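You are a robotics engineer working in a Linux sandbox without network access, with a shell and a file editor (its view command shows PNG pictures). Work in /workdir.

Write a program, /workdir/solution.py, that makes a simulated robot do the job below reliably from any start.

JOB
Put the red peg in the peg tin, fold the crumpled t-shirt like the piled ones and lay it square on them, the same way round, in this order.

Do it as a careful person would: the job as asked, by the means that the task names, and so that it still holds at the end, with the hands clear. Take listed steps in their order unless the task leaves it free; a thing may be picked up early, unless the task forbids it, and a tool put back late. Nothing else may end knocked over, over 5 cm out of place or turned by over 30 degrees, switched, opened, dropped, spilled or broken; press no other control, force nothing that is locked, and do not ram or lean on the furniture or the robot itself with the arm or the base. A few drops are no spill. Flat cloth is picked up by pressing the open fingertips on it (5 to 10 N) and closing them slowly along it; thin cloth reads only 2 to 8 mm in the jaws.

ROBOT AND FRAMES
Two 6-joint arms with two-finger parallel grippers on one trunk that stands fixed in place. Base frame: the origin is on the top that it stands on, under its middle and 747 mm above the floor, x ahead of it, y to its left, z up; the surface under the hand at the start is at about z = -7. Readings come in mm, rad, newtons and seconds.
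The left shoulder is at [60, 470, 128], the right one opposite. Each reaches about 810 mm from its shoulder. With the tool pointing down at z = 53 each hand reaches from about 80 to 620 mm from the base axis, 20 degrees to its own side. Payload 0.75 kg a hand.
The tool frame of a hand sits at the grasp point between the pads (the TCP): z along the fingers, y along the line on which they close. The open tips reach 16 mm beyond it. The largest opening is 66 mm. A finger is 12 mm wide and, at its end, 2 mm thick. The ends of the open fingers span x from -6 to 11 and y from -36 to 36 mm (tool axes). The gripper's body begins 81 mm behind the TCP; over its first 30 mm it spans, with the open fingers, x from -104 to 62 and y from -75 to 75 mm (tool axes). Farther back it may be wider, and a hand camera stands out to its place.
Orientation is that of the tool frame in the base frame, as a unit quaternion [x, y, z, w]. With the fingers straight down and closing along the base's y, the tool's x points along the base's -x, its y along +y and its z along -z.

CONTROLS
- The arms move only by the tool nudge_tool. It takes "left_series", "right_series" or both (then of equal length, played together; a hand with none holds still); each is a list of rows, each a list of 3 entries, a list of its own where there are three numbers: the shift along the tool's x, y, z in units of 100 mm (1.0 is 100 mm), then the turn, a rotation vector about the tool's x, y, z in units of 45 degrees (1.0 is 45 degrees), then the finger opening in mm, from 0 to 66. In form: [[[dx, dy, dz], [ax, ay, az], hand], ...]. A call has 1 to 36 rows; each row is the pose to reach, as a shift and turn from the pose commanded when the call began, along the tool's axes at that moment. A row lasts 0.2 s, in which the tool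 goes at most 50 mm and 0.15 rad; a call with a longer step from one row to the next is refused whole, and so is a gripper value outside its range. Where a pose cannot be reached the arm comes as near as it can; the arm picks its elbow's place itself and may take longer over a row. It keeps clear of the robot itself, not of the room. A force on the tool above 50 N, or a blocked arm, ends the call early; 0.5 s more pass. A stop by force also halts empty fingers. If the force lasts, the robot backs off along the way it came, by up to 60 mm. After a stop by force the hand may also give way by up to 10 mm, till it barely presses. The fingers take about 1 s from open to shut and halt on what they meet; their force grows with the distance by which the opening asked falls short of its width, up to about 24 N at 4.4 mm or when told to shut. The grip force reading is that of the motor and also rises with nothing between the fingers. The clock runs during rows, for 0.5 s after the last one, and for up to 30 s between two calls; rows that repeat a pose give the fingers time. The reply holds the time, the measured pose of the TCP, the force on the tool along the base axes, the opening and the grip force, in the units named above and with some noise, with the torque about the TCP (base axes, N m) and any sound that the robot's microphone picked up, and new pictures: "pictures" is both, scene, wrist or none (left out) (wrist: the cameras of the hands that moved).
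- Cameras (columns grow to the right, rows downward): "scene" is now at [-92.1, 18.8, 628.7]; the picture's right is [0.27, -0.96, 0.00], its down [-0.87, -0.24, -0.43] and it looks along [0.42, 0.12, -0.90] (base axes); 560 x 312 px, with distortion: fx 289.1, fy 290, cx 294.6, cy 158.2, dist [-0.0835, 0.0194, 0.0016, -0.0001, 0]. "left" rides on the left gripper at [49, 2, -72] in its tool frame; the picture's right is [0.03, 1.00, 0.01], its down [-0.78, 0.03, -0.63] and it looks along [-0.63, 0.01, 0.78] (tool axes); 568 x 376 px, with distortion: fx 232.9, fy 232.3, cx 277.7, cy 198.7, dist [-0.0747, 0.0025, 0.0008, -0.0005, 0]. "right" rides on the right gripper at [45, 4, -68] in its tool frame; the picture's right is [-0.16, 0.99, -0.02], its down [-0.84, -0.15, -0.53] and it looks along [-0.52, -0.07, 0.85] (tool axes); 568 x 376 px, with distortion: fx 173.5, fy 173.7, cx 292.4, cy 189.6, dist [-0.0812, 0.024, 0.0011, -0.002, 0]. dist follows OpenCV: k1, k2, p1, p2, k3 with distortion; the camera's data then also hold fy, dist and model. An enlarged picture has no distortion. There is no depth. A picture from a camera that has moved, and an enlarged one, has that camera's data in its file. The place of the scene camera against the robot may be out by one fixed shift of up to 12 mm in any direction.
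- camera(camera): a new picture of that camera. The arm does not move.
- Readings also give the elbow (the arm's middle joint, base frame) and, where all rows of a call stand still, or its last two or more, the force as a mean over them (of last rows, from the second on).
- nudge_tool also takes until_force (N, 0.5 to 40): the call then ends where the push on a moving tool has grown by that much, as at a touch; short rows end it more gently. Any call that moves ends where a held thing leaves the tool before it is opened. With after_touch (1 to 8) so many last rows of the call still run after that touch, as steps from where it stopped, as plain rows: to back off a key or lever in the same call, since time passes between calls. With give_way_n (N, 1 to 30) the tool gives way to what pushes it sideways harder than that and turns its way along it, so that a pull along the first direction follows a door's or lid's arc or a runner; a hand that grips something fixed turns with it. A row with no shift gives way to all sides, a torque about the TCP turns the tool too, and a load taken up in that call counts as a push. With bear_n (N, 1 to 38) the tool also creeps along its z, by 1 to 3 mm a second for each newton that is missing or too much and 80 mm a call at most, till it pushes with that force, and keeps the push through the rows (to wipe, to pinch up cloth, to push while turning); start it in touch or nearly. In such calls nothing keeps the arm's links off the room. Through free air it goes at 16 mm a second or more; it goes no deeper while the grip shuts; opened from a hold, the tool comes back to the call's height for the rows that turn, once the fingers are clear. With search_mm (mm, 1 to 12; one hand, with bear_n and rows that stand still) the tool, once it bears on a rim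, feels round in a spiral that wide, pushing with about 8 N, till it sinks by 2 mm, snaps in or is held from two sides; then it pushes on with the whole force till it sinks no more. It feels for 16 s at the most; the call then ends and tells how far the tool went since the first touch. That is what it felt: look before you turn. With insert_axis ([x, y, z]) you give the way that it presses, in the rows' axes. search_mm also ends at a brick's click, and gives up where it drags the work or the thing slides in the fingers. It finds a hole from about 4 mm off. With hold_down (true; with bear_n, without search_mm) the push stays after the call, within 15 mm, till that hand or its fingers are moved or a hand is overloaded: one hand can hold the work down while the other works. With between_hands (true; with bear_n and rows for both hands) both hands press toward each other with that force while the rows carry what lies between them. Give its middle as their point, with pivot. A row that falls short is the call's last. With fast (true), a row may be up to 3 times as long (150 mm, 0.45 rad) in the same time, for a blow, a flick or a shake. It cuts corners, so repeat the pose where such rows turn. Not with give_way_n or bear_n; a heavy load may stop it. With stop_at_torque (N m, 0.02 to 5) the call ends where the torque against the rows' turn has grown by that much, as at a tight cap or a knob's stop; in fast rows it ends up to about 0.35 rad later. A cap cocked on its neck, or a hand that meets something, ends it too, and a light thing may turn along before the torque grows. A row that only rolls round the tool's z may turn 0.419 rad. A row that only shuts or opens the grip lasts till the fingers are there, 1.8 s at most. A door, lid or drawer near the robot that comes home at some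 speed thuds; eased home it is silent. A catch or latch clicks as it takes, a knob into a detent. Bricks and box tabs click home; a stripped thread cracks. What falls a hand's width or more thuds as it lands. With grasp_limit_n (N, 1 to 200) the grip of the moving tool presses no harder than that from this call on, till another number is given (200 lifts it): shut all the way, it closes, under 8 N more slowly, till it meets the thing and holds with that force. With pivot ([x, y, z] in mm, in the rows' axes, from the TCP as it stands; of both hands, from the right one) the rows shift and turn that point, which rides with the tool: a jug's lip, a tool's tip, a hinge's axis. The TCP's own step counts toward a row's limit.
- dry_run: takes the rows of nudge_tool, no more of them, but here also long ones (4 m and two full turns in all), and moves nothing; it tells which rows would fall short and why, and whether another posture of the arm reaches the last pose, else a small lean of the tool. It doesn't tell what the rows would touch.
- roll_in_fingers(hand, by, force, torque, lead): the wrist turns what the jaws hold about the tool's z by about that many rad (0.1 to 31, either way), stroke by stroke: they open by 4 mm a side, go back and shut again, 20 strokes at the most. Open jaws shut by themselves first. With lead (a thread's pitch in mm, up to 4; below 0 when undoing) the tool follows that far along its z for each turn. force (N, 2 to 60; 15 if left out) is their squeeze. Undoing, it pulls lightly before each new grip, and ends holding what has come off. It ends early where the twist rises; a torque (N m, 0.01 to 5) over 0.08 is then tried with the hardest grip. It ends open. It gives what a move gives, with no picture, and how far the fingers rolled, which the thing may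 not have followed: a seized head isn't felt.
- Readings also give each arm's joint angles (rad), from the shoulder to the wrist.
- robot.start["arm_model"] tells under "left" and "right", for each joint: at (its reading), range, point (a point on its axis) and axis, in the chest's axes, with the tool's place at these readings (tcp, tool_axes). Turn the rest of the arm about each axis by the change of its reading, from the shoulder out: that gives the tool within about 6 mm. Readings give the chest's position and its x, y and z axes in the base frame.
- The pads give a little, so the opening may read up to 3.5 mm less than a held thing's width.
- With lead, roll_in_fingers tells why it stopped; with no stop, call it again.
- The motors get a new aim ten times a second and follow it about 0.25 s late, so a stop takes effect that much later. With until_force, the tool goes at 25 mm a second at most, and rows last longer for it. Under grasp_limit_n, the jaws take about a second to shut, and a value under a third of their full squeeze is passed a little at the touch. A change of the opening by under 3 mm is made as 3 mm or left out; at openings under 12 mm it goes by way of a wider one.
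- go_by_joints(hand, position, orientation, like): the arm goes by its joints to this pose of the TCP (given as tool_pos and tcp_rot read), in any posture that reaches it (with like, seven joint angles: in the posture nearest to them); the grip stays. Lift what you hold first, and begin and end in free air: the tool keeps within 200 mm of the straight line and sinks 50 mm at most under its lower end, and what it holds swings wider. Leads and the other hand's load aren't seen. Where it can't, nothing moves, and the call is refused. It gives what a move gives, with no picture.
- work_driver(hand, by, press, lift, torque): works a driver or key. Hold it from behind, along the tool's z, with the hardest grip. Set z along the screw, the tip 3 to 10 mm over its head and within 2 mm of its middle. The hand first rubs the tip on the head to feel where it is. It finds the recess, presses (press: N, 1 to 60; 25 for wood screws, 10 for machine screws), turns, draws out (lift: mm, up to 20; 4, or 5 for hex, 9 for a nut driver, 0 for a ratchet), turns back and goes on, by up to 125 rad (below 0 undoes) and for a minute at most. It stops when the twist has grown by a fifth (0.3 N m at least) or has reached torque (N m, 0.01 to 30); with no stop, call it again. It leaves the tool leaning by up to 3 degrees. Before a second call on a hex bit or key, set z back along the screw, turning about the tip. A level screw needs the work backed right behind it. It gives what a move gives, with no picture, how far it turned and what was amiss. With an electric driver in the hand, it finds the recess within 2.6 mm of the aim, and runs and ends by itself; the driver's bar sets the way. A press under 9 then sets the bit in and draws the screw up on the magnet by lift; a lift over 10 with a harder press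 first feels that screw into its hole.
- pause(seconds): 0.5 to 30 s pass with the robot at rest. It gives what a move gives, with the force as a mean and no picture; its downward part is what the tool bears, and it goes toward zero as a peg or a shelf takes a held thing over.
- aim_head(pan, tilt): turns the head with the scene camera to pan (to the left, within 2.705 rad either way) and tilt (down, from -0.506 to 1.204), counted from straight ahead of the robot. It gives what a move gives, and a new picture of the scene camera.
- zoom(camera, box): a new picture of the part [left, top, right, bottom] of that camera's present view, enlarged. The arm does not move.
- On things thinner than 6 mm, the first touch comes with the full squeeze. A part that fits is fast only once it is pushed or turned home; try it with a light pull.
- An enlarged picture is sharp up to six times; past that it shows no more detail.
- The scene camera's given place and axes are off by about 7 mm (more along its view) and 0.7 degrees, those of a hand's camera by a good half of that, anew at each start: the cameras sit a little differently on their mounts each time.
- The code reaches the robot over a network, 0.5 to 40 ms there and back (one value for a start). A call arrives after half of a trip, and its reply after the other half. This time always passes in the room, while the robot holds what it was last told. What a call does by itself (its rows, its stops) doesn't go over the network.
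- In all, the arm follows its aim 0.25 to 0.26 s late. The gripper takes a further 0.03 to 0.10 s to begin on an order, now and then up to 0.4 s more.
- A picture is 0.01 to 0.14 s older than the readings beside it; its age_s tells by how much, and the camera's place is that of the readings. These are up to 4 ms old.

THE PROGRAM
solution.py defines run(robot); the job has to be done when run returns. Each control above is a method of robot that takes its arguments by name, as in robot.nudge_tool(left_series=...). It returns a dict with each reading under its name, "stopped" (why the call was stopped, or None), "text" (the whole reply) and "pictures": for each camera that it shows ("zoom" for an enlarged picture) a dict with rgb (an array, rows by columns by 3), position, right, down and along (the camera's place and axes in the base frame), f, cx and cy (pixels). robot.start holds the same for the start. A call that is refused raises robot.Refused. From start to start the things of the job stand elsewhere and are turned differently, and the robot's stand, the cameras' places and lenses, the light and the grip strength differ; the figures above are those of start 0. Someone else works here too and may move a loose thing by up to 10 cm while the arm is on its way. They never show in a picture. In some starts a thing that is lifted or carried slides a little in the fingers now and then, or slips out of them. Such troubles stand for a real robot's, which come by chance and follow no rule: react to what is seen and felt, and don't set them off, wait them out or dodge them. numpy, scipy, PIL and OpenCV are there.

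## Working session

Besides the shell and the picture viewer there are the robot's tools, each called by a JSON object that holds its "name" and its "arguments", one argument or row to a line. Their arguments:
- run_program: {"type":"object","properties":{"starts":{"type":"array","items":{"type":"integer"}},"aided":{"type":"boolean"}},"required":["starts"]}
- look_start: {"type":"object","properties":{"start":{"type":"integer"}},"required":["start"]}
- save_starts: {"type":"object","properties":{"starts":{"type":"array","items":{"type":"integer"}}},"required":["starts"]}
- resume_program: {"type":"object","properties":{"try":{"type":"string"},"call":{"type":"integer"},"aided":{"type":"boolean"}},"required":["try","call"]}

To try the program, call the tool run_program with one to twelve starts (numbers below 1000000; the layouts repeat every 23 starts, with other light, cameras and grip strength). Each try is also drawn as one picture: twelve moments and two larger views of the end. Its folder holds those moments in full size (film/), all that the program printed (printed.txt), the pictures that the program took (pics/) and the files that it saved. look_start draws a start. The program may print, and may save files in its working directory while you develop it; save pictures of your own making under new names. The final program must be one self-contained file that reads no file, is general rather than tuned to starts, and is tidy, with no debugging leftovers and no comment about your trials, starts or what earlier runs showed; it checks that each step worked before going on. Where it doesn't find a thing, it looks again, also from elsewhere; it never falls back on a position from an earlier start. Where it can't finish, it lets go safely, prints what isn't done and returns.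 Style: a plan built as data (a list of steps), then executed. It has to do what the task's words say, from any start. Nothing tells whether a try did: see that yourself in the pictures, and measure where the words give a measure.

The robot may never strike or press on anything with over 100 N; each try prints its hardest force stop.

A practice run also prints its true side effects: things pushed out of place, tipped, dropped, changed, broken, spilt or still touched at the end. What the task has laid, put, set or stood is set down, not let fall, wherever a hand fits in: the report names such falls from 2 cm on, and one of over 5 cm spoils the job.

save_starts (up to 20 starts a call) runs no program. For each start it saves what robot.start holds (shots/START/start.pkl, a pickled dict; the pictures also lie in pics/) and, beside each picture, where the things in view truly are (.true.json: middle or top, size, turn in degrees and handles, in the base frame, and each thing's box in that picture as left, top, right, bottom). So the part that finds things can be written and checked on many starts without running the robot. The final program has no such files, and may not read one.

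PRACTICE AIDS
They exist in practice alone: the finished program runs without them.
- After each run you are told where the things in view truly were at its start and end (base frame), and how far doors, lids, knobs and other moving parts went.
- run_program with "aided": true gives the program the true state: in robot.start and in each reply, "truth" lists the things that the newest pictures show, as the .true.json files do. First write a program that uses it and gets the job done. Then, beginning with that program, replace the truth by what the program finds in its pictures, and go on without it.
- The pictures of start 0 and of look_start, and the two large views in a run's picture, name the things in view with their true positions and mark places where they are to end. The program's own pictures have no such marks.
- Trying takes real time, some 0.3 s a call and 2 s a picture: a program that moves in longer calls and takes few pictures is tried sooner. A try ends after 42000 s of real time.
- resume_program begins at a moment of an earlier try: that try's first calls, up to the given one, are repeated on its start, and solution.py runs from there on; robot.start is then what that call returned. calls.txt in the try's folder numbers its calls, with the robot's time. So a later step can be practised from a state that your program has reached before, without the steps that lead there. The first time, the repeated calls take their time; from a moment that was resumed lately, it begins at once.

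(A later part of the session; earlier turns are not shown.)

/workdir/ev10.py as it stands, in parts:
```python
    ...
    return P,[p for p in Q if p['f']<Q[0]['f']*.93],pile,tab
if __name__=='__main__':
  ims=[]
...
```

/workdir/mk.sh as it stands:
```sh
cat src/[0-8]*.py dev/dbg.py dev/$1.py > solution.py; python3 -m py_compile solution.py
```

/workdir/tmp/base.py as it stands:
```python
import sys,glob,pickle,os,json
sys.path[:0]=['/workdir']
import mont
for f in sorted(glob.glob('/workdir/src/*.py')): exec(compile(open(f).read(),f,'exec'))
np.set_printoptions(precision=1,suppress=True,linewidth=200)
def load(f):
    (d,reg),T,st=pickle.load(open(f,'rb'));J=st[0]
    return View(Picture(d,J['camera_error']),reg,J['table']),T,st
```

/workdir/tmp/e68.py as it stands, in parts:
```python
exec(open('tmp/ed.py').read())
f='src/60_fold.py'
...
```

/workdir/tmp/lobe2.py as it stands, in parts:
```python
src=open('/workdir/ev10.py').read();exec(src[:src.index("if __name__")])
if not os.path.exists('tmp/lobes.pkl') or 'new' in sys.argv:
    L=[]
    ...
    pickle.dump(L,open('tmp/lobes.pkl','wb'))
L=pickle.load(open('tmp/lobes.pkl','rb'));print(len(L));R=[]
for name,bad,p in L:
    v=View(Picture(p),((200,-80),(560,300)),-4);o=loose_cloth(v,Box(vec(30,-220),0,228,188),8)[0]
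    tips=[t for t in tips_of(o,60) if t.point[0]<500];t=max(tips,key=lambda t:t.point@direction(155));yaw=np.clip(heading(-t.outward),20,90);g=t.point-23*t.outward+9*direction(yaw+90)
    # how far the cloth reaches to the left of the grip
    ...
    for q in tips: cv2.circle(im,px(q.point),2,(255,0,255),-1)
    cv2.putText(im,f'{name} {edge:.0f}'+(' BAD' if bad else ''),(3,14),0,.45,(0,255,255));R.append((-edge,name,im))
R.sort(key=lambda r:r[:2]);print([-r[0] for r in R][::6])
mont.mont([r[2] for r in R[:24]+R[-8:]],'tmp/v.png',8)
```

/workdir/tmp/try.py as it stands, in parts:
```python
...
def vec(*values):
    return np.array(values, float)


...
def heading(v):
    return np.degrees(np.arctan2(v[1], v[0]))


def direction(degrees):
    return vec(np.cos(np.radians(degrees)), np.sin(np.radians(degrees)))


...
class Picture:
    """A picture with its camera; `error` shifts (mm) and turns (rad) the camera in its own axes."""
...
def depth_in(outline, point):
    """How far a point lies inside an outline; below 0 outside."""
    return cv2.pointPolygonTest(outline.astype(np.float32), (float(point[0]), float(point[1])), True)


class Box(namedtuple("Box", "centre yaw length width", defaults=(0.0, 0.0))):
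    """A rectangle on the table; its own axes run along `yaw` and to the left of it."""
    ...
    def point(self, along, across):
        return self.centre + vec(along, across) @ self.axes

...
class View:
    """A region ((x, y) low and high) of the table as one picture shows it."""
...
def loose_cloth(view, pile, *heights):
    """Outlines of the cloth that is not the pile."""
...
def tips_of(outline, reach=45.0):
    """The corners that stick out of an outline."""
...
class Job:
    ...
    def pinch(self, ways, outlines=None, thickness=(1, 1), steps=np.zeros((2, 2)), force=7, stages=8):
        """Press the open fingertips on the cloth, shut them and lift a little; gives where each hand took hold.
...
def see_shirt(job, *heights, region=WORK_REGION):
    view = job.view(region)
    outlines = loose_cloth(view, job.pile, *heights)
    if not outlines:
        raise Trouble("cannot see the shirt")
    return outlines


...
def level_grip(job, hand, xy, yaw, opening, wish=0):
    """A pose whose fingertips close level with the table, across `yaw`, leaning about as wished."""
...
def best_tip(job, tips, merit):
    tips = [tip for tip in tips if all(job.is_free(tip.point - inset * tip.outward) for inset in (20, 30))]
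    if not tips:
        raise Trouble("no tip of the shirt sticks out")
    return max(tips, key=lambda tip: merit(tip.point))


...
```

View /workdir/tmp/v.png

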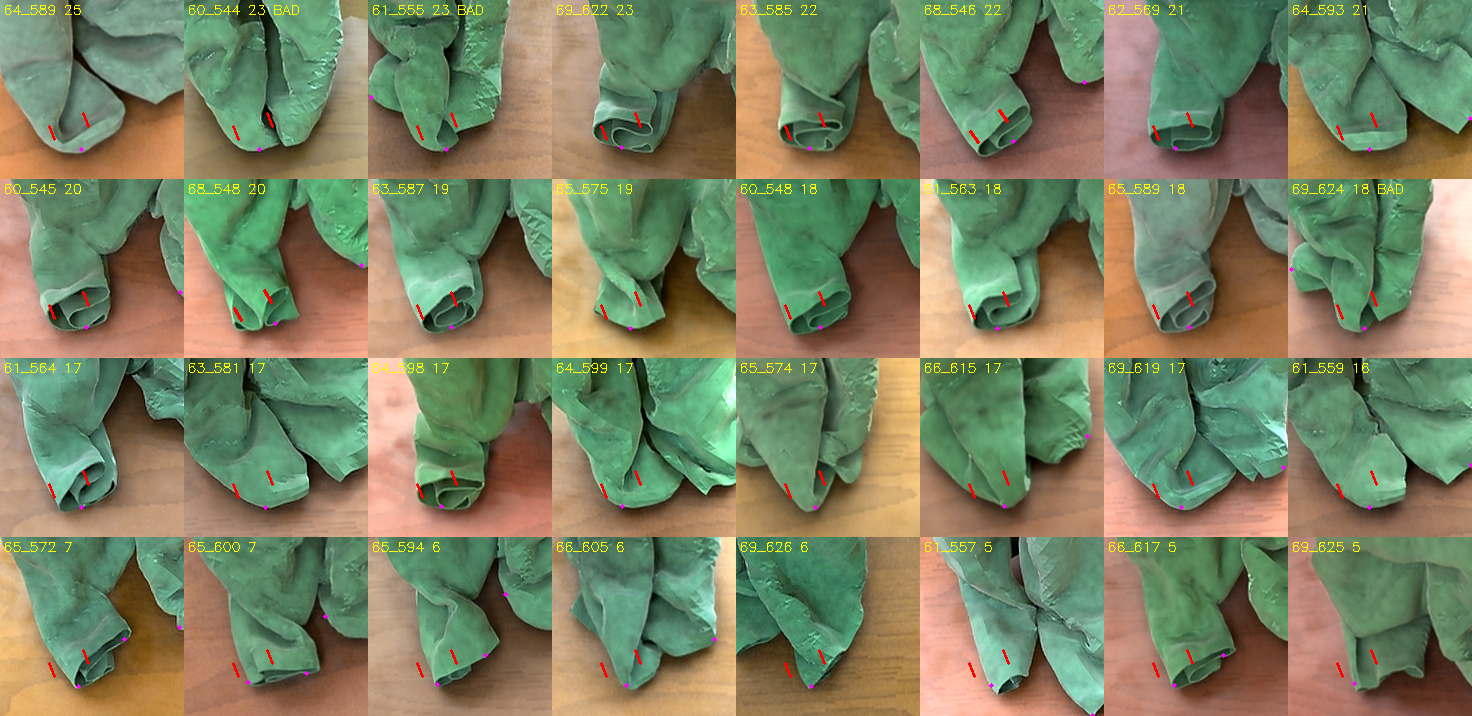

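```bash
cd /workdir && python3 fin.py tmp/try.py && cmp tmp/try.py solution.py && cmp solution.py tmp/final_069.py && echo same && ls -d runs/07* 2>/dev/null; grep -n "def take_sleeves" -A26 src/50_spread.py
```

```text
1325 lines
same
66:def take_sleeves(job):
67-    """Lift the shirt by a sleeve or the tip that sticks out most, and take the tip that then trails on the table."""
68-    arms = job.arms
69-    outlines = see_shirt(job, 8, region=TABLE)
70-    tips, middle = tips_of(outlines[0]), middle_of(outlines[0])
71-    if job.next_tip is None:
72-        tip = best_tip(job, tips, lambda p: np.linalg.norm(p - middle) + 0.4 * (p - middle) @ direction(-45))
73-    else:
74-        tip = best_tip(job, tips, lambda p: -np.linalg.norm(p - job.next_tip))
75-    if V.get('wrong') and not job.lifts: tip = best_tip(job, tips, lambda p: p @ direction(V['wrong']))  # DEV
76-    yaw = wrap(heading(tip.outward) + 30, 180) - 30
77-    job.pinch({"left": level_grip(job, "left", tip.point - 25 * tip.outward, yaw, 40)}, outlines,
78-              steps=[-10 * tip.outward] * 2)
79-    job.lifts += 1
80-    job.carry({"left": [arms.leaning("left", job.above(tip.point + (20, 20), 150), yaw),
81-                        arms.leaning("left", (300, 120, 362), -30, 30), arms.leaning("left", (400, 90, 510), -30, 50),
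82-                        arms.leaning("left", (415, 90, 455), -30, 50), arms.leaning("left", (500, 120, 319), -30, 45)]})
83-    tips = tips_of(see_shirt(job, 8, region=((200, -80), (560, 300)))[0], 60)
84-    tip = best_tip(job, [tip for tip in tips if tip.point[0] < 500], lambda p: p @ direction(155))
85-    if V.get('lobe') and job.lifts == 1: tip = best_tip(job, [tip for tip in tips if tip.point[0] < 500], lambda p: p @ direction(V['lobe']))  # DEV
86-    yaw = np.clip(heading(-tip.outward), 20, 90)
87-    place = tip.point - 23 * tip.outward + V.get('aside', 9) * direction(yaw + 90)  # clear of the hem, which trails to its right
88-    job.pinch({"right": level_grip(job, "right", place, yaw, V.get('lobe_bite', 31))}, steps=[-10 * tip.outward] * 2, force=5, stages=1)
89-
90-
91-def lay_by_sleeves(job, half=SLEEVE_HOLD):
92-    """Stretch the shirt between the hands and draw it onto the table, so that its hem lies flat."""
```

```bash
cd /workdir && cat > tmp/e70.py <<'EOF'
exec(open('tmp/ed.py').read())
f='src/50_spread.py'
s=open(f).read()
a=s.index('    tips = tips_of(see_shirt(job, 8, region=((200, -80), (560, 300)))[0], 60)')
b=s.index('\n\ndef lay_by_sleeves')
s=s[:a]+'''    trail = see_shirt(job, 8, region=((200, -80), (560, 300)))[0]
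    tip = best_tip(job, [tip for tip in tips_of(trail, 60) if tip.point[0] < 500], lambda p: p @ direction(155))
    sleeve = Box(tip.point - 23 * tip.outward, np.clip(heading(-tip.outward), 20, 90))
    edge = next((v for v in range(14, 30) if depth_in(trail, sleeve.point(0, v)) < 0), 30)
    grip = level_grip(job, "right", sleeve.point(0, edge - 9), sleeve.yaw, 31)  # the hem trails along the other edge
    job.pinch({"right": grip}, steps=[-10 * tip.outward] * 2, force=5, stages=1)
'''+s[b:]
open(f,'w').write(s)
EOF
python3 tmp/e70.py; python3 fin.py tmp/try.py
sed -e "s/g=t.point-23\*t.outward+9\*direction(yaw+90)/sl=Box(t.point-23*t.outward,yaw);g=sl.point(0,next((a for a in range(14,30) if depth_in(o,sl.point(0,a))<0),30)-9)/" -e "s/R.append((-edge,name,im))/R.append((-edge-100*bad,name,im))/" tmp/lobe2.py > tmp/lobe3.py; python3 tmp/lobe3.py | tail -1 | sed 's/np.float64//g'
```

```text
1326 lines
[(111.0), (11.0), (8.0), (8.0), (8.0), (8.0), (8.0), (8.0), (8.0), (8.0), (8.0), (8.0), (8.0), (8.0), (8.0), (8.0), (8.0), (8.0)]
```

View /workdir/tmp/v.png

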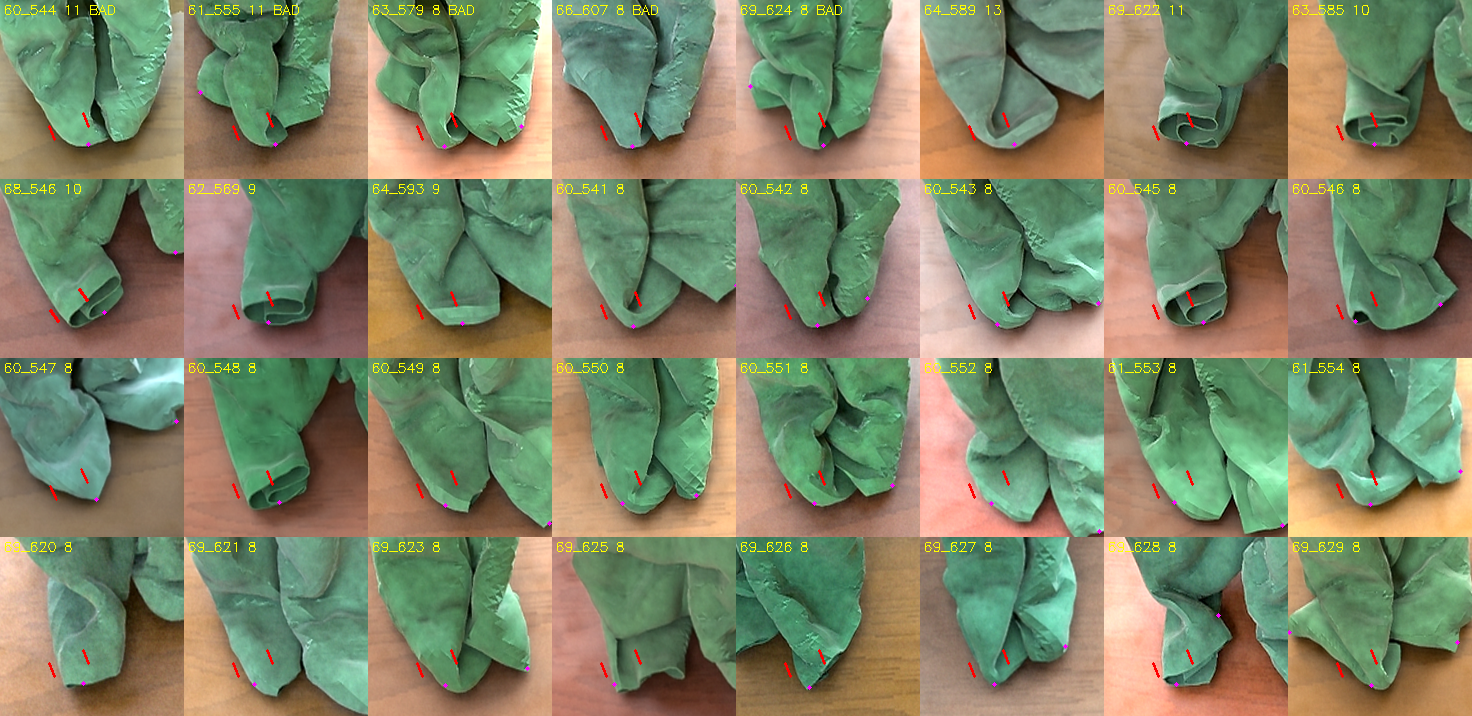

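```bash
cd /workdir && sh mk.sh f8
```

```text
(no output)
```

{"name": "run_program", "arguments": {
  "starts": [624,555,622,585,589,569,544,579,607,552,554,628],
  "aided": true
}}

```text
start 624: the program ran to its end; ended at 109 s after 81 calls; force stops 0; side effects: none; picture: runs/070_start624/film.png
truly, at the start (base frame, mm): red peg middle [388.0, 44.0, 0.0], turned -123.0 degrees; peg tin top [232.0, -255.0, -4.0], turned -103.0 degrees; green t-shirt middle [171.0, 202.0, 18.0], its own corners (two of the hem, then the upper outer ends) [[189.0, 197.0, -7.0], [150.0, 251.0, -7.0], [125.0, 285.0, -3.0], [244.0, 135.0, -7.0]], the middle of its top edge [160.0, 316.0, -6.0], 24% lying open; blue peg middle [255.0, -235.0, 5.0], turned -103.0 degrees; peg tin middle [232.0, -255.0, 11.0], turned -103.0 degrees; folded green t-shirt middle [20.0, -204.0, 23.0], turned -93.0 degrees; folded green t-shirt middle [31.0, -200.0, 2.0], turned -96.0 degrees; washing basket middle [457.0, 578.0, 25.0], turned -13.0 degrees
truly, at the end (base frame, mm): red peg middle [225.0, -269.0, 5.0], turned -108.0 degrees; peg tin top [233.0, -259.0, -4.0], turned -110.0 degrees; green t-shirt middle [265.0, 106.0, 0.0], its own corners (two of the hem, then the upper outer ends) [[455.0, 263.0, -6.0], [465.0, -45.0, 3.0], [194.0, -128.0, 4.0], [205.0, 309.0, 17.0]], the middle of its top edge [160.0, 77.0, -6.0], 73% lying open; peg tin middle [233.0, -259.0, 11.0], turned -110.0 degrees; blue peg middle [264.0, -241.0, 5.0], turned -113.0 degrees; washing basket middle [457.0, 578.0, 25.0], turned -13.0 degrees; folded green t-shirt middle [20.0, -204.0, 23.0], turned -93.0 degrees; folded green t-shirt middle [31.0, -200.0, 2.0], turned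 -96.0 degrees

start 555: the program ran to its end; ended at 109 s after 81 calls; force stops 0; side effects: none; picture: runs/070_start555/film.png
truly, at the start (base frame, mm): red peg middle [388.0, 44.0, 0.0], turned -123.0 degrees; peg tin top [232.0, -255.0, -4.0], turned -103.0 degrees; green t-shirt middle [171.0, 202.0, 18.0], its own corners (two of the hem, then the upper outer ends) [[189.0, 197.0, -7.0], [150.0, 251.0, -7.0], [125.0, 285.0, -3.0], [244.0, 135.0, -7.0]], the middle of its top edge [160.0, 316.0, -6.0], 24% lying open; blue peg middle [255.0, -235.0, 5.0], turned -103.0 degrees; peg tin middle [232.0, -255.0, 11.0], turned -103.0 degrees; folded green t-shirt middle [20.0, -204.0, 23.0], turned -93.0 degrees; folded green t-shirt middle [31.0, -200.0, 2.0], turned -96.0 degrees; washing basket middle [457.0, 578.0, 25.0], turned -13.0 degrees
truly, at the end (base frame, mm): red peg middle [224.0, -270.0, 5.0], turned -104.0 degrees; peg tin top [233.0, -259.0, -4.0], turned -111.0 degrees; green t-shirt middle [276.0, 93.0, -2.0], its own corners (two of the hem, then the upper outer ends) [[451.0, 259.0, -6.0], [506.0, -19.0, -6.0], [198.0, -158.0, -1.0], [172.0, 298.0, -7.0]], the middle of its top edge [219.0, 65.0, -6.0], 78% lying open; peg tin middle [233.0, -259.0, 11.0], turned -111.0 degrees; blue peg middle [265.0, -241.0, 5.0], turned -113.0 degrees; washing basket middle [457.0, 578.0, 25.0], turned -13.0 degrees; folded green t-shirt middle [20.0, -204.0, 23.0], turned -93.0 degrees; folded green t-shirt middle [31.0, -200.0, 2.0], turned -96.0 degrees

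start 622: the program ran to its end; ended at 114 s after 81 calls; force stops 0; side effects: none; picture: runs/070_start622/film.png
truly, at the start (base frame, mm): red peg middle [273.0, 63.0, 6.0], turned -23.0 degrees; peg tin top [337.0, -160.0, 1.0], turned -117.0 degrees; green t-shirt middle [82.0, 176.0, 23.0], its own corners (two of the hem, then the upper outer ends) [[96.0, 164.0, -1.0], [84.0, 230.0, -1.0], [77.0, 271.0, 3.0], [118.0, 84.0, -1.0]], the middle of its top edge [122.0, 284.0, -1.0], 24% lying open; peg tin middle [337.0, -160.0, 14.0], turned -117.0 degrees; blue peg middle [366.0, -145.0, 9.0], turned -117.0 degrees; folded green t-shirt middle [8.0, -235.0, 29.0], turned -95.0 degrees; folded green t-shirt middle [18.0, -234.0, 8.0], turned -98.0 degrees; washing basket middle [464.0, 498.0, 31.0], turned 42.0 degrees
truly, at the end (base frame, mm): red peg middle [323.0, -164.0, 9.0], turned -119.0 degrees; peg tin top [331.0, -157.0, 1.0], turned -118.0 degrees; green t-shirt middle [233.0, 109.0, 7.0], its own corners (two of the hem, then the upper outer ends) [[428.0, 244.0, 1.0], [402.0, -34.0, -1.0], [121.0, -108.0, -1.0], [160.0, 346.0, -1.0]], the middle of its top edge [203.0, 112.0, 4.0], 71% lying open; washing basket middle [464.0, 498.0, 31.0], turned 42.0 degrees; peg tin middle [331.0, -157.0, 14.0], turned -118.0 degrees; blue peg middle [363.0, -144.0, 9.0], turned -114.0 degrees; folded green t-shirt middle [8.0, -235.0, 29.0], turned -95.0 degrees; folded green t-shirt middle [18.0, -234.0, 8.0], turned -98.0 degrees

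start 585: the program ran to its end; ended at 120 s after 80 calls; force stops 0; side effects: none; picture: runs/070_start585/film.png
truly, at the start (base frame, mm): red peg middle [281.0, -25.0, 6.0], turned 29.0 degrees; peg tin top [361.0, -244.0, 3.0], turned -70.0 degrees; green t-shirt middle [112.0, 202.0, 24.0], its own corners (two of the hem, then the upper outer ends) [[126.0, 190.0, 0.0], [116.0, 256.0, 0.0], [109.0, 297.0, 4.0], [147.0, 110.0, -1.0]], the middle of its top edge [154.0, 310.0, 0.0], 23% lying open; blue peg middle [371.0, -212.0, 10.0], turned -70.0 degrees; peg tin middle [361.0, -244.0, 16.0], turned -70.0 degrees; folded green t-shirt middle [51.0, -199.0, 30.0], turned -93.0 degrees; folded green t-shirt middle [61.0, -197.0, 9.0], turned -95.0 degrees
truly, at the end (base frame, mm): red peg middle [361.0, -258.0, 10.0], turned -70.0 degrees; peg tin top [361.0, -244.0, 3.0], turned -70.0 degrees; green t-shirt middle [227.0, 129.0, 8.0], its own corners (two of the hem, then the upper outer ends) [[417.0, 266.0, 2.0], [388.0, -43.0, 9.0], [168.0, -90.0, 13.0], [183.0, 304.0, 27.0]], the middle of its top edge [219.0, 148.0, 0.0], 63% lying open; washing basket middle [460.0, 520.0, 33.0], turned -22.0 degrees; peg tin middle [361.0, -244.0, 16.0], turned -70.0 degrees; blue peg middle [374.0, -210.0, 10.0], turned -67.0 degrees; folded green t-shirt middle [51.0, -199.0, 30.0], turned -93.0 degrees; folded green t-shirt middle [61.0, -197.0, 9.0], turned -95.0 degrees

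start 589: the program ran to its end; ended at 116 s after 80 calls; force stops 0; side effects: none; picture: runs/070_start589/film.png
truly, at the start (base frame, mm): red peg middle [355.0, -21.0, 3.0], turned -76.0 degrees; peg tin top [333.0, -197.0, 0.0], turned -96.0 degrees; green t-shirt middle [205.0, 146.0, 21.0], its own corners (two of the hem, then the upper outer ends) [[220.0, 135.0, -3.0], [204.0, 199.0, -3.0], [193.0, 240.0, 1.0], [248.0, 57.0, -4.0]], the middle of its top edge [237.0, 256.0, -3.0], 24% lying open; blue peg middle [353.0, -174.0, 8.0], turned -96.0 degrees; peg tin middle [333.0, -197.0, 14.0], turned -96.0 degrees; folded green t-shirt middle [94.0, -218.0, 27.0], turned -92.0 degrees; folded green t-shirt middle [104.0, -218.0, 5.0], turned -95.0 degrees; washing basket middle [448.0, 605.0, 33.0], turned 10.0 degrees
truly, at the end (base frame, mm): red peg middle [324.0, -209.0, 8.0], turned -103.0 degrees; peg tin top [331.0, -201.0, 0.0], turned -100.0 degrees; green t-shirt middle [247.0, 106.0, 3.0], its own corners (two of the hem, then the upper outer ends) [[423.0, 265.0, 1.0], [423.0, -18.0, -3.0], [188.0, -125.0, 11.0], [162.0, 335.0, -4.0]], the middle of its top edge [245.0, 118.0, 0.0], 68% lying open; washing basket middle [448.0, 605.0, 33.0], turned 10.0 degrees; peg tin middle [331.0, -201.0, 14.0], turned -100.0 degrees; blue peg middle [359.0, -181.0, 8.0], turned -102.0 degrees; folded green t-shirt middle [94.0, -218.0, 27.0], turned -92.0 degrees; folded green t-shirt middle [104.0, -218.0, 5.0], turned -95.0 degrees

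start 569: the program ran to its end; ended at 120 s after 81 calls; force stops 0; side effects: none; picture: runs/070_start569/film.png
truly, at the start (base frame, mm): red peg middle [302.0, 114.0, 5.0], turned -155.0 degrees; peg tin top [338.0, -138.0, 1.0], turned -73.0 degrees; green t-shirt middle [176.0, 220.0, 23.0], its own corners (two of the hem, then the upper outer ends) [[191.0, 209.0, -2.0], [174.0, 273.0, -1.0], [162.0, 314.0, 3.0], [220.0, 132.0, -2.0]], the middle of its top edge [206.0, 331.0, -1.0], 24% lying open; blue peg middle [348.0, -107.0, 10.0], turned -73.0 degrees; peg tin middle [338.0, -138.0, 16.0], turned -73.0 degrees; folded green t-shirt middle [56.0, -254.0, 28.0], turned -91.0 degrees; folded green t-shirt middle [66.0, -251.0, 7.0], turned -93.0 degrees
truly, at the end (base frame, mm): red peg middle [342.0, -148.0, 10.0], turned -76.0 degrees; peg tin top [338.0, -138.0, 1.0], turned -73.0 degrees; green t-shirt middle [248.0, 108.0, 5.0], its own corners (two of the hem, then the upper outer ends) [[426.0, 258.0, 1.0], [426.0, -24.0, -1.0], [185.0, -114.0, -2.0], [167.0, 345.0, -2.0]], the middle of its top edge [243.0, 121.0, 3.0], 67% lying open; washing basket middle [491.0, 604.0, 33.0], turned -3.0 degrees; folded green t-shirt middle [56.0, -254.0, 28.0], turned -91.0 degrees; folded green t-shirt middle [66.0, -251.0, 7.0], turned -93.0 degrees; peg tin middle [338.0, -138.0, 16.0], turned -73.0 degrees; blue peg middle [348.0, -107.0, 10.0], turned -73.0 degrees

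start 544: the program ran to its end; ended at 111 s after 81 calls; force stops 0; side effects: none; picture: runs/070_start544/film.png
truly, at the start (base frame, mm): red peg middle [279.0, 18.0, 7.0], turned 104.0 degrees; peg tin top [349.0, -167.0, 3.0], turned -108.0 degrees; green t-shirt middle [159.0, 192.0, 24.0], its own corners (two of the hem, then the upper outer ends) [[177.0, 184.0, 0.0], [146.0, 243.0, 0.0], [127.0, 281.0, 4.0], [221.0, 114.0, 0.0]], the middle of its top edge [166.0, 306.0, 0.0], 24% lying open; peg tin middle [349.0, -167.0, 16.0], turned -108.0 degrees; blue peg middle [376.0, -151.0, 11.0], turned -108.0 degrees; folded green t-shirt middle [54.0, -225.0, 30.0], turned -89.0 degrees; folded green t-shirt middle [64.0, -222.0, 9.0], turned -92.0 degrees; washing basket middle [461.0, 556.0, 37.0], turned -3.0 degrees
truly, at the end (base frame, mm): red peg middle [340.0, -181.0, 11.0], turned 75.0 degrees; peg tin top [349.0, -167.0, 3.0], turned -108.0 degrees; green t-shirt middle [257.0, 113.0, 7.0], its own corners (two of the hem, then the upper outer ends) [[435.0, 259.0, 0.0], [462.0, -28.0, 7.0], [207.0, -108.0, 5.0], [191.0, 310.0, 19.0]], the middle of its top edge [156.0, 79.0, 0.0], 70% lying open; washing basket middle [461.0, 556.0, 37.0], turned -3.0 degrees; peg tin middle [349.0, -167.0, 16.0], turned -108.0 degrees; blue peg middle [379.0, -151.0, 11.0], turned -103.0 degrees; folded green t-shirt middle [54.0, -225.0, 30.0], turned -89.0 degrees; folded green t-shirt middle [64.0, -222.0, 9.0], turned -92.0 degrees

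start 579: the program ran to its end; ended at 115 s after 83 calls; force stops 0; side effects: none; picture: runs/070_start579/film.png
truly, at the start (base frame, mm): red peg middle [286.0, 109.0, 3.0], turned 86.0 degrees; peg tin top [311.0, -159.0, -1.0], turned -94.0 degrees; green t-shirt middle [151.0, 206.0, 20.0], its own corners (two of the hem, then the upper outer ends) [[170.0, 207.0, -4.0], [116.0, 246.0, -4.0], [82.0, 271.0, 0.0], [240.0, 164.0, -4.0]], the middle of its top edge [105.0, 311.0, -4.0], 24% lying open; blue peg middle [332.0, -136.0, 8.0], turned -94.0 degrees; peg tin middle [311.0, -159.0, 13.0], turned -94.0 degrees; folded green t-shirt middle [35.0, -241.0, 26.0], turned -91.0 degrees; folded green t-shirt middle [45.0, -239.0, 5.0], turned -93.0 degrees; washing basket middle [414.0, 529.0, 30.0], turned 35.0 degrees
truly, at the end (base frame, mm): red peg middle [303.0, -174.0, 7.0], turned 96.0 degrees; peg tin top [310.0, -159.0, -1.0], turned -94.0 degrees; green t-shirt middle [259.0, 108.0, 1.0], its own corners (two of the hem, then the upper outer ends) [[425.0, 297.0, -2.0], [489.0, 2.0, 5.0], [192.0, -140.0, -4.0], [150.0, 325.0, -4.0]], the middle of its top edge [222.0, 84.0, -3.0], 75% lying open; washing basket middle [414.0, 529.0, 30.0], turned 35.0 degrees; peg tin middle [310.0, -159.0, 13.0], turned -94.0 degrees; blue peg middle [333.0, -138.0, 8.0], turned -89.0 degrees; folded green t-shirt middle [35.0, -241.0, 26.0], turned -91.0 degrees; folded green t-shirt middle [45.0, -239.0, 5.0], turned -93.0 degrees

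start 607: the program ran to its end; ended at 111 s after 80 calls; force stops 0; side effects: none; picture: runs/070_start607/film.png
truly, at the start (base frame, mm): red peg middle [252.0, 42.0, 7.0], turned -20.0 degrees; peg tin top [318.0, -135.0, 3.0], turned -61.0 degrees; green t-shirt middle [198.0, 171.0, 24.0], its own corners (two of the hem, then the upper outer ends) [[216.0, 168.0, 0.0], [170.0, 217.0, 0.0], [141.0, 247.0, 4.0], [279.0, 114.0, -1.0]], the middle of its top edge [171.0, 283.0, 0.0], 24% lying open; blue peg middle [323.0, -103.0, 11.0], turned -61.0 degrees; peg tin middle [318.0, -135.0, 16.0], turned -61.0 degrees; folded green t-shirt middle [57.0, -188.0, 30.0], turned -90.0 degrees; folded green t-shirt middle [67.0, -184.0, 9.0], turned -92.0 degrees; washing basket middle [497.0, 622.0, 34.0], turned 2.0 degrees
truly, at the end (base frame, mm): red peg middle [323.0, -155.0, 11.0], turned 120.0 degrees; peg tin top [321.0, -133.0, 3.0], turned -61.0 degrees; green t-shirt middle [270.0, 169.0, 4.0], its own corners (two of the hem, then the upper outer ends) [[442.0, 321.0, 1.0], [500.0, 46.0, 5.0], [184.0, -85.0, 4.0], [174.0, 385.0, 0.0]], the middle of its top edge [209.0, 138.0, 0.0], 80% lying open; washing basket middle [497.0, 622.0, 34.0], turned 2.0 degrees; peg tin middle [321.0, -133.0, 16.0], turned -61.0 degrees; folded green t-shirt middle [57.0, -188.0, 30.0], turned -90.0 degrees; blue peg middle [327.0, -101.0, 11.0], turned -56.0 degrees; folded green t-shirt middle [67.0, -184.0, 9.0], turned -92.0 degrees

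start 552: the program ran to its end; ended at 166 s after 113 calls; force stops 0; side effects: none; picture: runs/070_start552/film.png
truly, at the start (base frame, mm): red peg middle [97.0, -36.0, 1.0], turned 22.0 degrees; peg tin top [259.0, -184.0, -3.0], turned -94.0 degrees; green t-shirt middle [123.0, 217.0, 18.0], its own corners (two of the hem, then the upper outer ends) [[137.0, 205.0, -6.0], [124.0, 270.0, -6.0], [116.0, 312.0, -2.0], [160.0, 126.0, -6.0]], the middle of its top edge [161.0, 325.0, -6.0], 24% lying open; blue peg middle [279.0, -161.0, 5.0], turned -94.0 degrees; peg tin middle [259.0, -184.0, 10.0], turned -94.0 degrees; folded green t-shirt middle [36.0, -235.0, 24.0], turned -93.0 degrees; folded green t-shirt middle [47.0, -231.0, 3.0], turned -95.0 degrees
truly, at the end (base frame, mm): red peg middle [253.0, -198.0, 5.0], turned 87.0 degrees; peg tin top [258.0, -185.0, -3.0], turned -93.0 degrees; green t-shirt middle [242.0, 171.0, 4.0], its own corners (two of the hem, then the upper outer ends) [[175.0, 245.0, -6.0], [236.0, 375.0, -6.0], [261.0, 65.0, -6.0], [429.0, 69.0, -6.0]], the middle of its top edge [200.0, 17.0, 15.0], 44% lying open; washing basket middle [462.0, 547.0, 30.0], turned 11.0 degrees; peg tin middle [258.0, -185.0, 10.0], turned -93.0 degrees; blue peg middle [282.0, -162.0, 5.0], turned -89.0 degrees; folded green t-shirt middle [36.0, -235.0, 24.0], turned -93.0 degrees; folded green t-shirt middle [47.0, -231.0, 3.0], turned -95.0 degrees
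lay_by_sleeves: the right hand has no hold
open_hem: the shirt has not opened

start 554: the program ran to its end; ended at 107 s after 81 calls; force stops 0; side effects: none; picture: runs/070_start554/film.png
truly, at the start (base frame, mm): red peg middle [186.0, 58.0, 6.0], turned -177.0 degrees; peg tin top [360.0, -199.0, 2.0], turned -96.0 degrees; green t-shirt middle [171.0, 227.0, 24.0], its own corners (two of the hem, then the upper outer ends) [[190.0, 226.0, -1.0], [140.0, 270.0, -1.0], [108.0, 298.0, 3.0], [256.0, 177.0, -1.0]], the middle of its top edge [136.0, 336.0, -1.0], 24% lying open; blue peg middle [380.0, -175.0, 10.0], turned -96.0 degrees; peg tin middle [360.0, -199.0, 14.0], turned -96.0 degrees; folded green t-shirt middle [103.0, -227.0, 29.0], turned -89.0 degrees; folded green t-shirt middle [113.0, -227.0, 8.0], turned -92.0 degrees
truly, at the end (base frame, mm): red peg middle [353.0, -213.0, 10.0], turned -99.0 degrees; peg tin top [360.0, -200.0, 2.0], turned -99.0 degrees; green t-shirt middle [270.0, 128.0, 4.0], its own corners (two of the hem, then the upper outer ends) [[448.0, 310.0, 0.0], [494.0, 15.0, 10.0], [188.0, -127.0, 7.0], [182.0, 346.0, -1.0]], the middle of its top edge [217.0, 96.0, 0.0], 79% lying open; washing basket middle [375.0, 636.0, 34.0], turned 4.0 degrees; peg tin middle [360.0, -200.0, 14.0], turned -99.0 degrees; folded green t-shirt middle [103.0, -227.0, 29.0], turned -89.0 degrees; blue peg middle [385.0, -176.0, 10.0], turned -97.0 degrees; folded green t-shirt middle [113.0, -227.0, 8.0], turned -92.0 degrees

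start 628: the program ran to its end; ended at 200 s after 121 calls; force stops 0; side effects: none; picture: runs/070_start628/film.png
truly, at the start (base frame, mm): red peg middle [196.0, 19.0, 5.0], turned -34.0 degrees; peg tin top [269.0, -249.0, 1.0], turned -118.0 degrees; green t-shirt middle [101.0, 216.0, 23.0], its own corners (two of the hem, then the upper outer ends) [[120.0, 216.0, -1.0], [69.0, 259.0, -1.0], [37.0, 286.0, 3.0], [188.0, 169.0, -2.0]], the middle of its top edge [63.0, 325.0, -1.0], 24% lying open; blue peg middle [297.0, -235.0, 9.0], turned -118.0 degrees; peg tin middle [269.0, -249.0, 14.0], turned -118.0 degrees; folded green t-shirt middle [19.0, -199.0, 29.0], turned -93.0 degrees; folded green t-shirt middle [29.0, -195.0, 8.0], turned -96.0 degrees; washing basket middle [483.0, 600.0, 35.0], turned -4.0 degrees
truly, at the end (base frame, mm): red peg middle [257.0, -259.0, 9.0], turned 64.0 degrees; peg tin top [269.0, -249.0, 1.0], turned -118.0 degrees; green t-shirt middle [391.0, 112.0, 18.0], its own corners (two of the hem, then the upper outer ends) [[461.0, 63.0, 28.0], [491.0, 0.0, -1.0], [494.0, 163.0, -1.0], [251.0, 90.0, -1.0]], the middle of its top edge [424.0, 94.0, 18.0], 32% lying open; peg tin middle [269.0, -249.0, 14.0], turned -118.0 degrees; blue peg middle [300.0, -235.0, 9.0], turned -113.0 degrees; washing basket middle [483.0, 600.0, 35.0], turned -4.0 degrees; folded green t-shirt middle [19.0, -199.0, 29.0], turned -93.0 degrees; folded green t-shirt middle [29.0, -195.0, 8.0], turned -96.0 degrees
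take_sleeves: the fingers did not take up the cloth
take_sleeves: the left hand has no hold
```

```bash
cd /workdir && cp tmp/final_069.py solution.py; for d in runs/070_*; do echo $d $(grep -h "bite\|TROUBLE" $d/log.txt | cut -c1-60 | tr '\n' '|'); done; echo; grep -n "pinch\|carry\|TROUBLE\|let_go\|lay_down" runs/070_start628/log.txt | sed -n 7,60p | cut -c1-220; echo; grep -n "pinch\|carry\|TROUBLE" runs/070_start552/log.txt | sed -n 7,16p | cut -c1-240
```

```text
runs/070_start544 bite 3 {'left': 2.7}| bite 3 {'right': 3.0}|
runs/070_start552 bite 3 {'left': 4.5}| bite 3 {'right': 3.5}|TROUBLE lay_by_sleeves the right hand has no hold| bite 3 {'left': 4.2}| bite 3 {'right': 2.2}|TROUBLE open_hem the shirt has not opened|
runs/070_start554 bite 3 {'left': 2.5}| bite 3 {'right': 3.1}|
runs/070_start555 bite 3 {'left': 3.9}| bite 3 {'right': 3.0}|
runs/070_start569 bite 3 {'left': 3.0}| bite 3 {'right': 3.5}|
runs/070_start579 bite 3 {'left': 3.4}| bite 3 {'right': 3.6}|
runs/070_start585 bite 3 {'left': 3.4}| bite 3 {'right': 2.7}|
runs/070_start589 bite 3 {'left': 3.0}| bite 3 {'right': 3.0}|
runs/070_start607 bite 3 {'left': 2.3}| bite 3 {'right': 2.3}|
runs/070_start622 bite 3 {'left': 3.8}| bite 3 {'right': 1.9}|
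runs/070_start624 bite 3 {'left': 3.1}| bite 3 {'right': 3.8}|
runs/070_start628 bite 3 {'left': 3.5}| bite 3 {'right': 0.3}| bite 2 {'right': 0.0}| bite 1 {'right': 0.0}| bite 0 {'right': 0.0}|TROUBLE take_sleeves the fingers did not take up the cloth| bite 3 {'left': 0.7}| bite 2 {'left': 1.4}|TROUBLE take_sleeves the left hand has no hold|

47:#69 t=86.4 pinch>hover r[366 206  21] o31.1 F[2 1 3] 
48:#70 t=87.2 pinch>hover r[365 207   9] o31.5 F[2 3 4] 
50:#72 t=94.6 take_sleeves>pinch r[368 209   8] o0.7 F[3 4 7] 
51:#73 t=95.8 take_sleeves>pinch r[365 203   8] o0.3 F[ 2  0 -1] 
54:#75 t=99.2 take_sleeves>pinch r[366 208   9] o31.1 F[-1 -4  0] 
55:#76 t=100.1 pinch>hover r[366 203   8] o31.1 F[ 7 19 -1] 
56:#77 t=100.8 pinch>hover r[368 204   8] o31.1 F[ 6 18  0] 
58:#79 t=108.5 take_sleeves>pinch r[381 202   7] o0.0 F[ -6 -13   6] 
59:#80 t=109.8 take_sleeves>pinch r[378 197   8] o0.0 F[ 3  4 -2] 
62:#82 t=113.5 take_sleeves>pinch r[379 201   8] o31.1 F[-2  0  0] 
63:#83 t=114.4 pinch>hover r[377 197   8] o31.1 F[ 7 15  1] 
64:#84 t=115.1 pinch>hover r[377 198   7] o30.8 F[ 7 17  1] 
66:#86 t=122.9 take_sleeves>pinch r[389 197   7] o0.0 F[-1 -4  8] 
67:#87 t=124.1 take_sleeves>pinch r[386 192   8] o0.0 F[ 7 11 -2] 
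70:#89 t=127.5 take_sleeves>pinch r[386 195   8] o30.8 F[-2 -4  1] 
71:#90 t=128.5 pinch>hover r[383 192   8] o31.1 F[ 1  5 -1] 
72:#91 t=129.2 pinch>hover r[385 193   7] o30.8 F[ 6 17  0] 
74:#93 t=137.3 take_sleeves>pinch r[398 193   7] o0.0 F[ 0 -3  8] 
75:#94 t=138.4 take_sleeves>pinch r[395 188   7] o0.0 F[2 4 0] 
77:TROUBLE take_sleeves the fingers did not take up the cloth
78:#95 t=140.4 let_go>grip r[395 189   9] o19.9 F[1 2 0] 
79:#96 t=144.7 let_go>park r[ 302 -440  187] o19.9 F[4 1 0] 
80:#97 t=148.1 lay_down>guide l[265  78  81] o3.5 F[ 1 -1  3] 
81:#98 t=151.8 let_go>lower l[264  78   3] o3.5 F[ 0 -1  7] 
82:#99 t=153.5 let_go>grip l[263  79   3] o23.4 F[-2  3  0] 
83:#100 t=156.7 let_go>park l[301 437 188] o23.4 F[ 6 -2  3] 
85:#102 t=159.8 pinch>hover l[565 142  17] o39.5 F[ 2 -1  3] 
86:#103 t=160.5 pinch>hover l[564 143   6] o39.5 F[ 1 -1  2] 
88:#106 t=170.5 take_sleeves>pinch l[566 155  -1] o2.8 F[-11  10  12] 
89:#107 t=171.6 take_sleeves>pinch l[560 146   8] o0.7 F[-6  4 -4] 
92:#109 t=174.8 take_sleeves>pinch l[563 144   0] o39.9 F[-8  7  1] 
93:#110 t=175.7 pinch>hover l[555 145   5] o39.9 F[ 14 -10  -1] 
94:#111 t=176.5 pinch>hover l[552 143   2] o39.9 F[ 16 -11  -2] 
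96:#113 t=180.7 take_sleeves>pinch l[553 143   0] o35.0 F[ 3 -4  2] ['stopped in row 1 (left hand): the held thing left the tool; the commanded pose is now the measured one']
97:#114 t=186.2 pinch>grip l[553 144   0] o1.4 F[-1  2  0] 
98:#115 t=187.4 take_sleeves>pinch l[550 147  13] o1.4 F[ 1 -1 -6] 
100:#116 t=192.7 carry>guide l[496 120 337] o0.0 F[ 1 -1  4] 
101:TROUBLE take_sleeves the left hand has no hold
102:#117 t=193.6 let_go>grip r[ 301 -441  187] o39.9 F[-2  0 -1] 
103:#118 t=194.5 let_go>park r[ 301 -441  187] o39.9 F[-1  0 -2] 
104:#119 t=196.1 let_go>grip l[496 120 336] o19.9 F[-3  3 -2] 
105:#120 t=199.1 let_go>park l[301 438 191] o19.9 F[ 7 -1  3] 

48:#70 t=87.6 pinch>hover r[395 189  13] o31.0 F[-4 -8  3] 
49:#71 t=88.4 pinch>hover r[396 192   7] o31.0 F[ 7 12  4] 
51:#73 t=95.8 take_sleeves>pinch r[399 192   7] o3.8 F[ -6 -14   8] 
52:#74 t=97.0 take_sleeves>pinch r[395 187   7] o3.5 F[ 1  0 -1] 
55:#76 t=103.5 carry>guide l[203 335  38] o4.5 F[ 5 -5  0] r[199 -62  35] o0.6 F[ 3 12 -2] 
56:TROUBLE lay_by_sleeves the right hand has no hold
67:#91 t=128.4 pinch>hover l[498  17  12] o40.3 F[ 2 -2  4] 
68:#92 t=129.2 pinch>hover l[496  14  -2] o40.3 F[-6  7  3] 
70:#95 t=134.4 take_sleeves>pinch l[494   5  -3] o4.5 F[-10   9   8] 
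71:#96 t=135.5 take_sleeves>pinch l[488  12   2] o4.2 F[-8  7 -2] 
```

```bash
cd /workdir && sed -e "s/^L=pickle.load(open('tmp\/lobes.pkl','rb'));/L=[l for l in pickle.load(open('tmp\/lobes.pkl','rb')) if l[0][:2]=='70'];/" -e "s/R\[:24\]+R\[-8:\]\],'tmp\/v.png',8/R],'tmp\/v.png',6/" -e "s/k=1.15/k=1.5/" tmp/lobe3.py > tmp/lobe4.py; python3 tmp/lobe4.py new | head -1
```

```text
12
```

View /workdir/tmp/v.png

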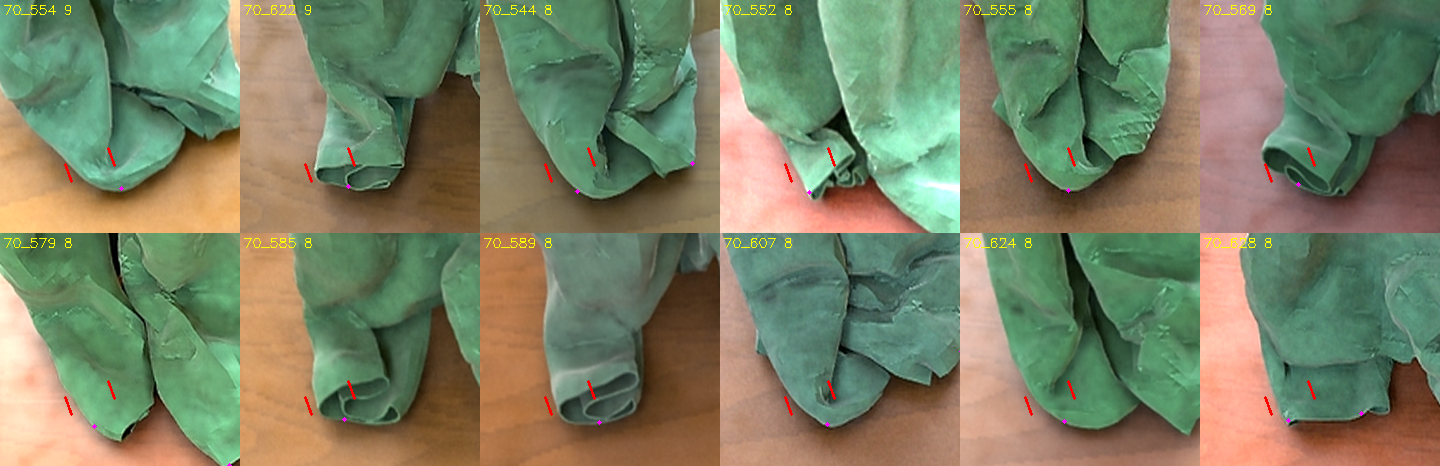

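```bash
cd /workdir && cat > tmp/lobe5.py <<'EOF'
src=open('/workdir/ev10.py').read();exec(src[:src.index("if __name__")])
import re
R=[]
for name,bad,p in pickle.load(open('tmp/lobes.pkl','rb')):
    d=f'runs/0{name[:2]}_start{name[3:]}'
    v=View(Picture(p),((200,-80),(560,300)),-4);o=loose_cloth(v,Box(vec(30,-220),0,228,188),8)[0]
    t=max([t for t in tips_of(o,60) if t.point[0]<500],key=lambda t:t.point@direction(155));sl=Box(t.point-23*t.outward,np.clip(heading(-t.outward),20,90))
    edge=next((a for a in range(0,60) if depth_in(o,sl.point(0,a))<0),60);red=next((a for a in range(0,120) if depth_in(o,sl.point(0,-a))<0),120)
    z=bite=lever=np.nan
    if os.path.exists(d+'/log.txt'):
        s=open(d+'/log.txt').read();m=re.search(r'take_sleeves>pinch r\[\s*(-?\d+)\s+(-?\d+)\s+(-?\d+)\]',s);b=re.search(r"bite 3 \{'right': ([\d.]+)",s)
        if m and b:
            tab=pickle.load(open(sorted(glob.glob(d+'/k_*'))[0],'rb'))[2][0]['table'];z=int(m[3])-tab;bite=float(b[1]);lever=np.hypot(int(m[1])-60,int(m[2])+470)
    R.append((name,bad,edge,red,round(heading(-t.outward)),z,bite,lever))
for r in sorted(R,key=lambda r:r[2]):
    if r[1] or r[0][:2] in('68','70'): print(r[0],'BAD' if r[1] else '   ','edge',r[2],'right',r[3],'head',r[4],'z %.0f bite %.1f lever %.0f'%r[5:])
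A=np.array([r[2:] for r in R if int(r[0][:2])<68],float);print('old',np.nanpercentile(A,(0,10,25,50,75,90,100),axis=0).T)
EOF
python3 tmp/lobe5.py; ls runs/070_start628/film
```

```text
70_552     edge 18 right 120 head -22 z 15 bite 3.5 lever 744
70_579     edge 19 right 120 head -16 z 5 bite 3.6 lever 707
68_607     edge 19 right 78 head -17 z 2 bite 2.3 lever 649
68_551     edge 20 right 79 head -21 z 10 bite 3.6 lever 660
68_547     edge 20 right 84 head 1 z 7 bite 3.9 lever 645
70_628     edge 21 right 120 head -33 z 11 bite 0.3 lever 746
68_579     edge 21 right 93 head -30 z 6 bite 1.8 lever 697
68_577     edge 21 right 46 head -15 z 1 bite 2.6 lever 658
68_543     edge 21 right 109 head -4 z 6 bite 3.5 lever 682
70_544     edge 22 right 74 head -18 z 7 bite 3.0 lever 656
68_582     edge 23 right 102 head -6 z 13 bite 3.1 lever 684
63_579 BAD edge 23 right 72 head -18 z nan bite nan lever nan
70_607     edge 24 right 93 head -6 z 3 bite 2.3 lever 654
68_550     edge 24 right 87 head -19 z 8 bite 4.2 lever 671
68_544     edge 24 right 70 head -11 z 6 bite 4.3 lever 647
66_607 BAD edge 24 right 52 head -9 z nan bite nan lever nan
70_555     edge 26 right 56 head -8 z 5 bite 3.0 lever 651
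68_542     edge 26 right 103 head 8 z 3 bite 3.8 lever 657
70_624     edge 27 right 107 head -18 z 7 bite 3.8 lever 688
70_589     edge 28 right 31 head 4 z 8 bite 3.0 lever 740
70_569     edge 28 right 52 head -33 z 9 bite 3.5 lever 764
69_624 BAD edge 28 right 41 head -4 z nan bite nan lever nan
70_585     edge 29 right 46 head -24 z 16 bite 2.7 lever 774
68_548     edge 30 right 25 head 30 z 6 bite 3.4 lever 691
70_622     edge 31 right 34 head -19 z 12 bite 1.9 lever 759
70_554     edge 31 right 96 head 4 z 2 bite 3.1 lever 658
68_546     edge 32 right 31 head 37 z 9 bite 4.5 lever 675
61_555 BAD edge 33 right 46 head 0 z 5 bite 6.0 lever 634
60_544 BAD edge 33 right 58 head -7 z nan bite nan lever nan
old [[ 15.   18.   21.   23.   26.   28.9  35. ]
 [ 25.   32.   43.   70.5  99.5 120.  120. ]
 [-39.  -26.8 -18.   -9.   -1.    6.9  29. ]
 [  1.7   4.    5.7   7.9  10.4  13.4  16.4]
 [  1.6   3.2   3.5   3.8   4.5   5.3   6.1]
 [625.3 637.3 649.7 685.5 711.8 726.  759. ]]
00_0s.png
01_6s.png
02_28s.png
03_41s.png
04_59s.png
05_72s.png
06_95s.png
07_108s.png
08_132s.png
09_148s.png
10_179s.png
11_200s.png
```

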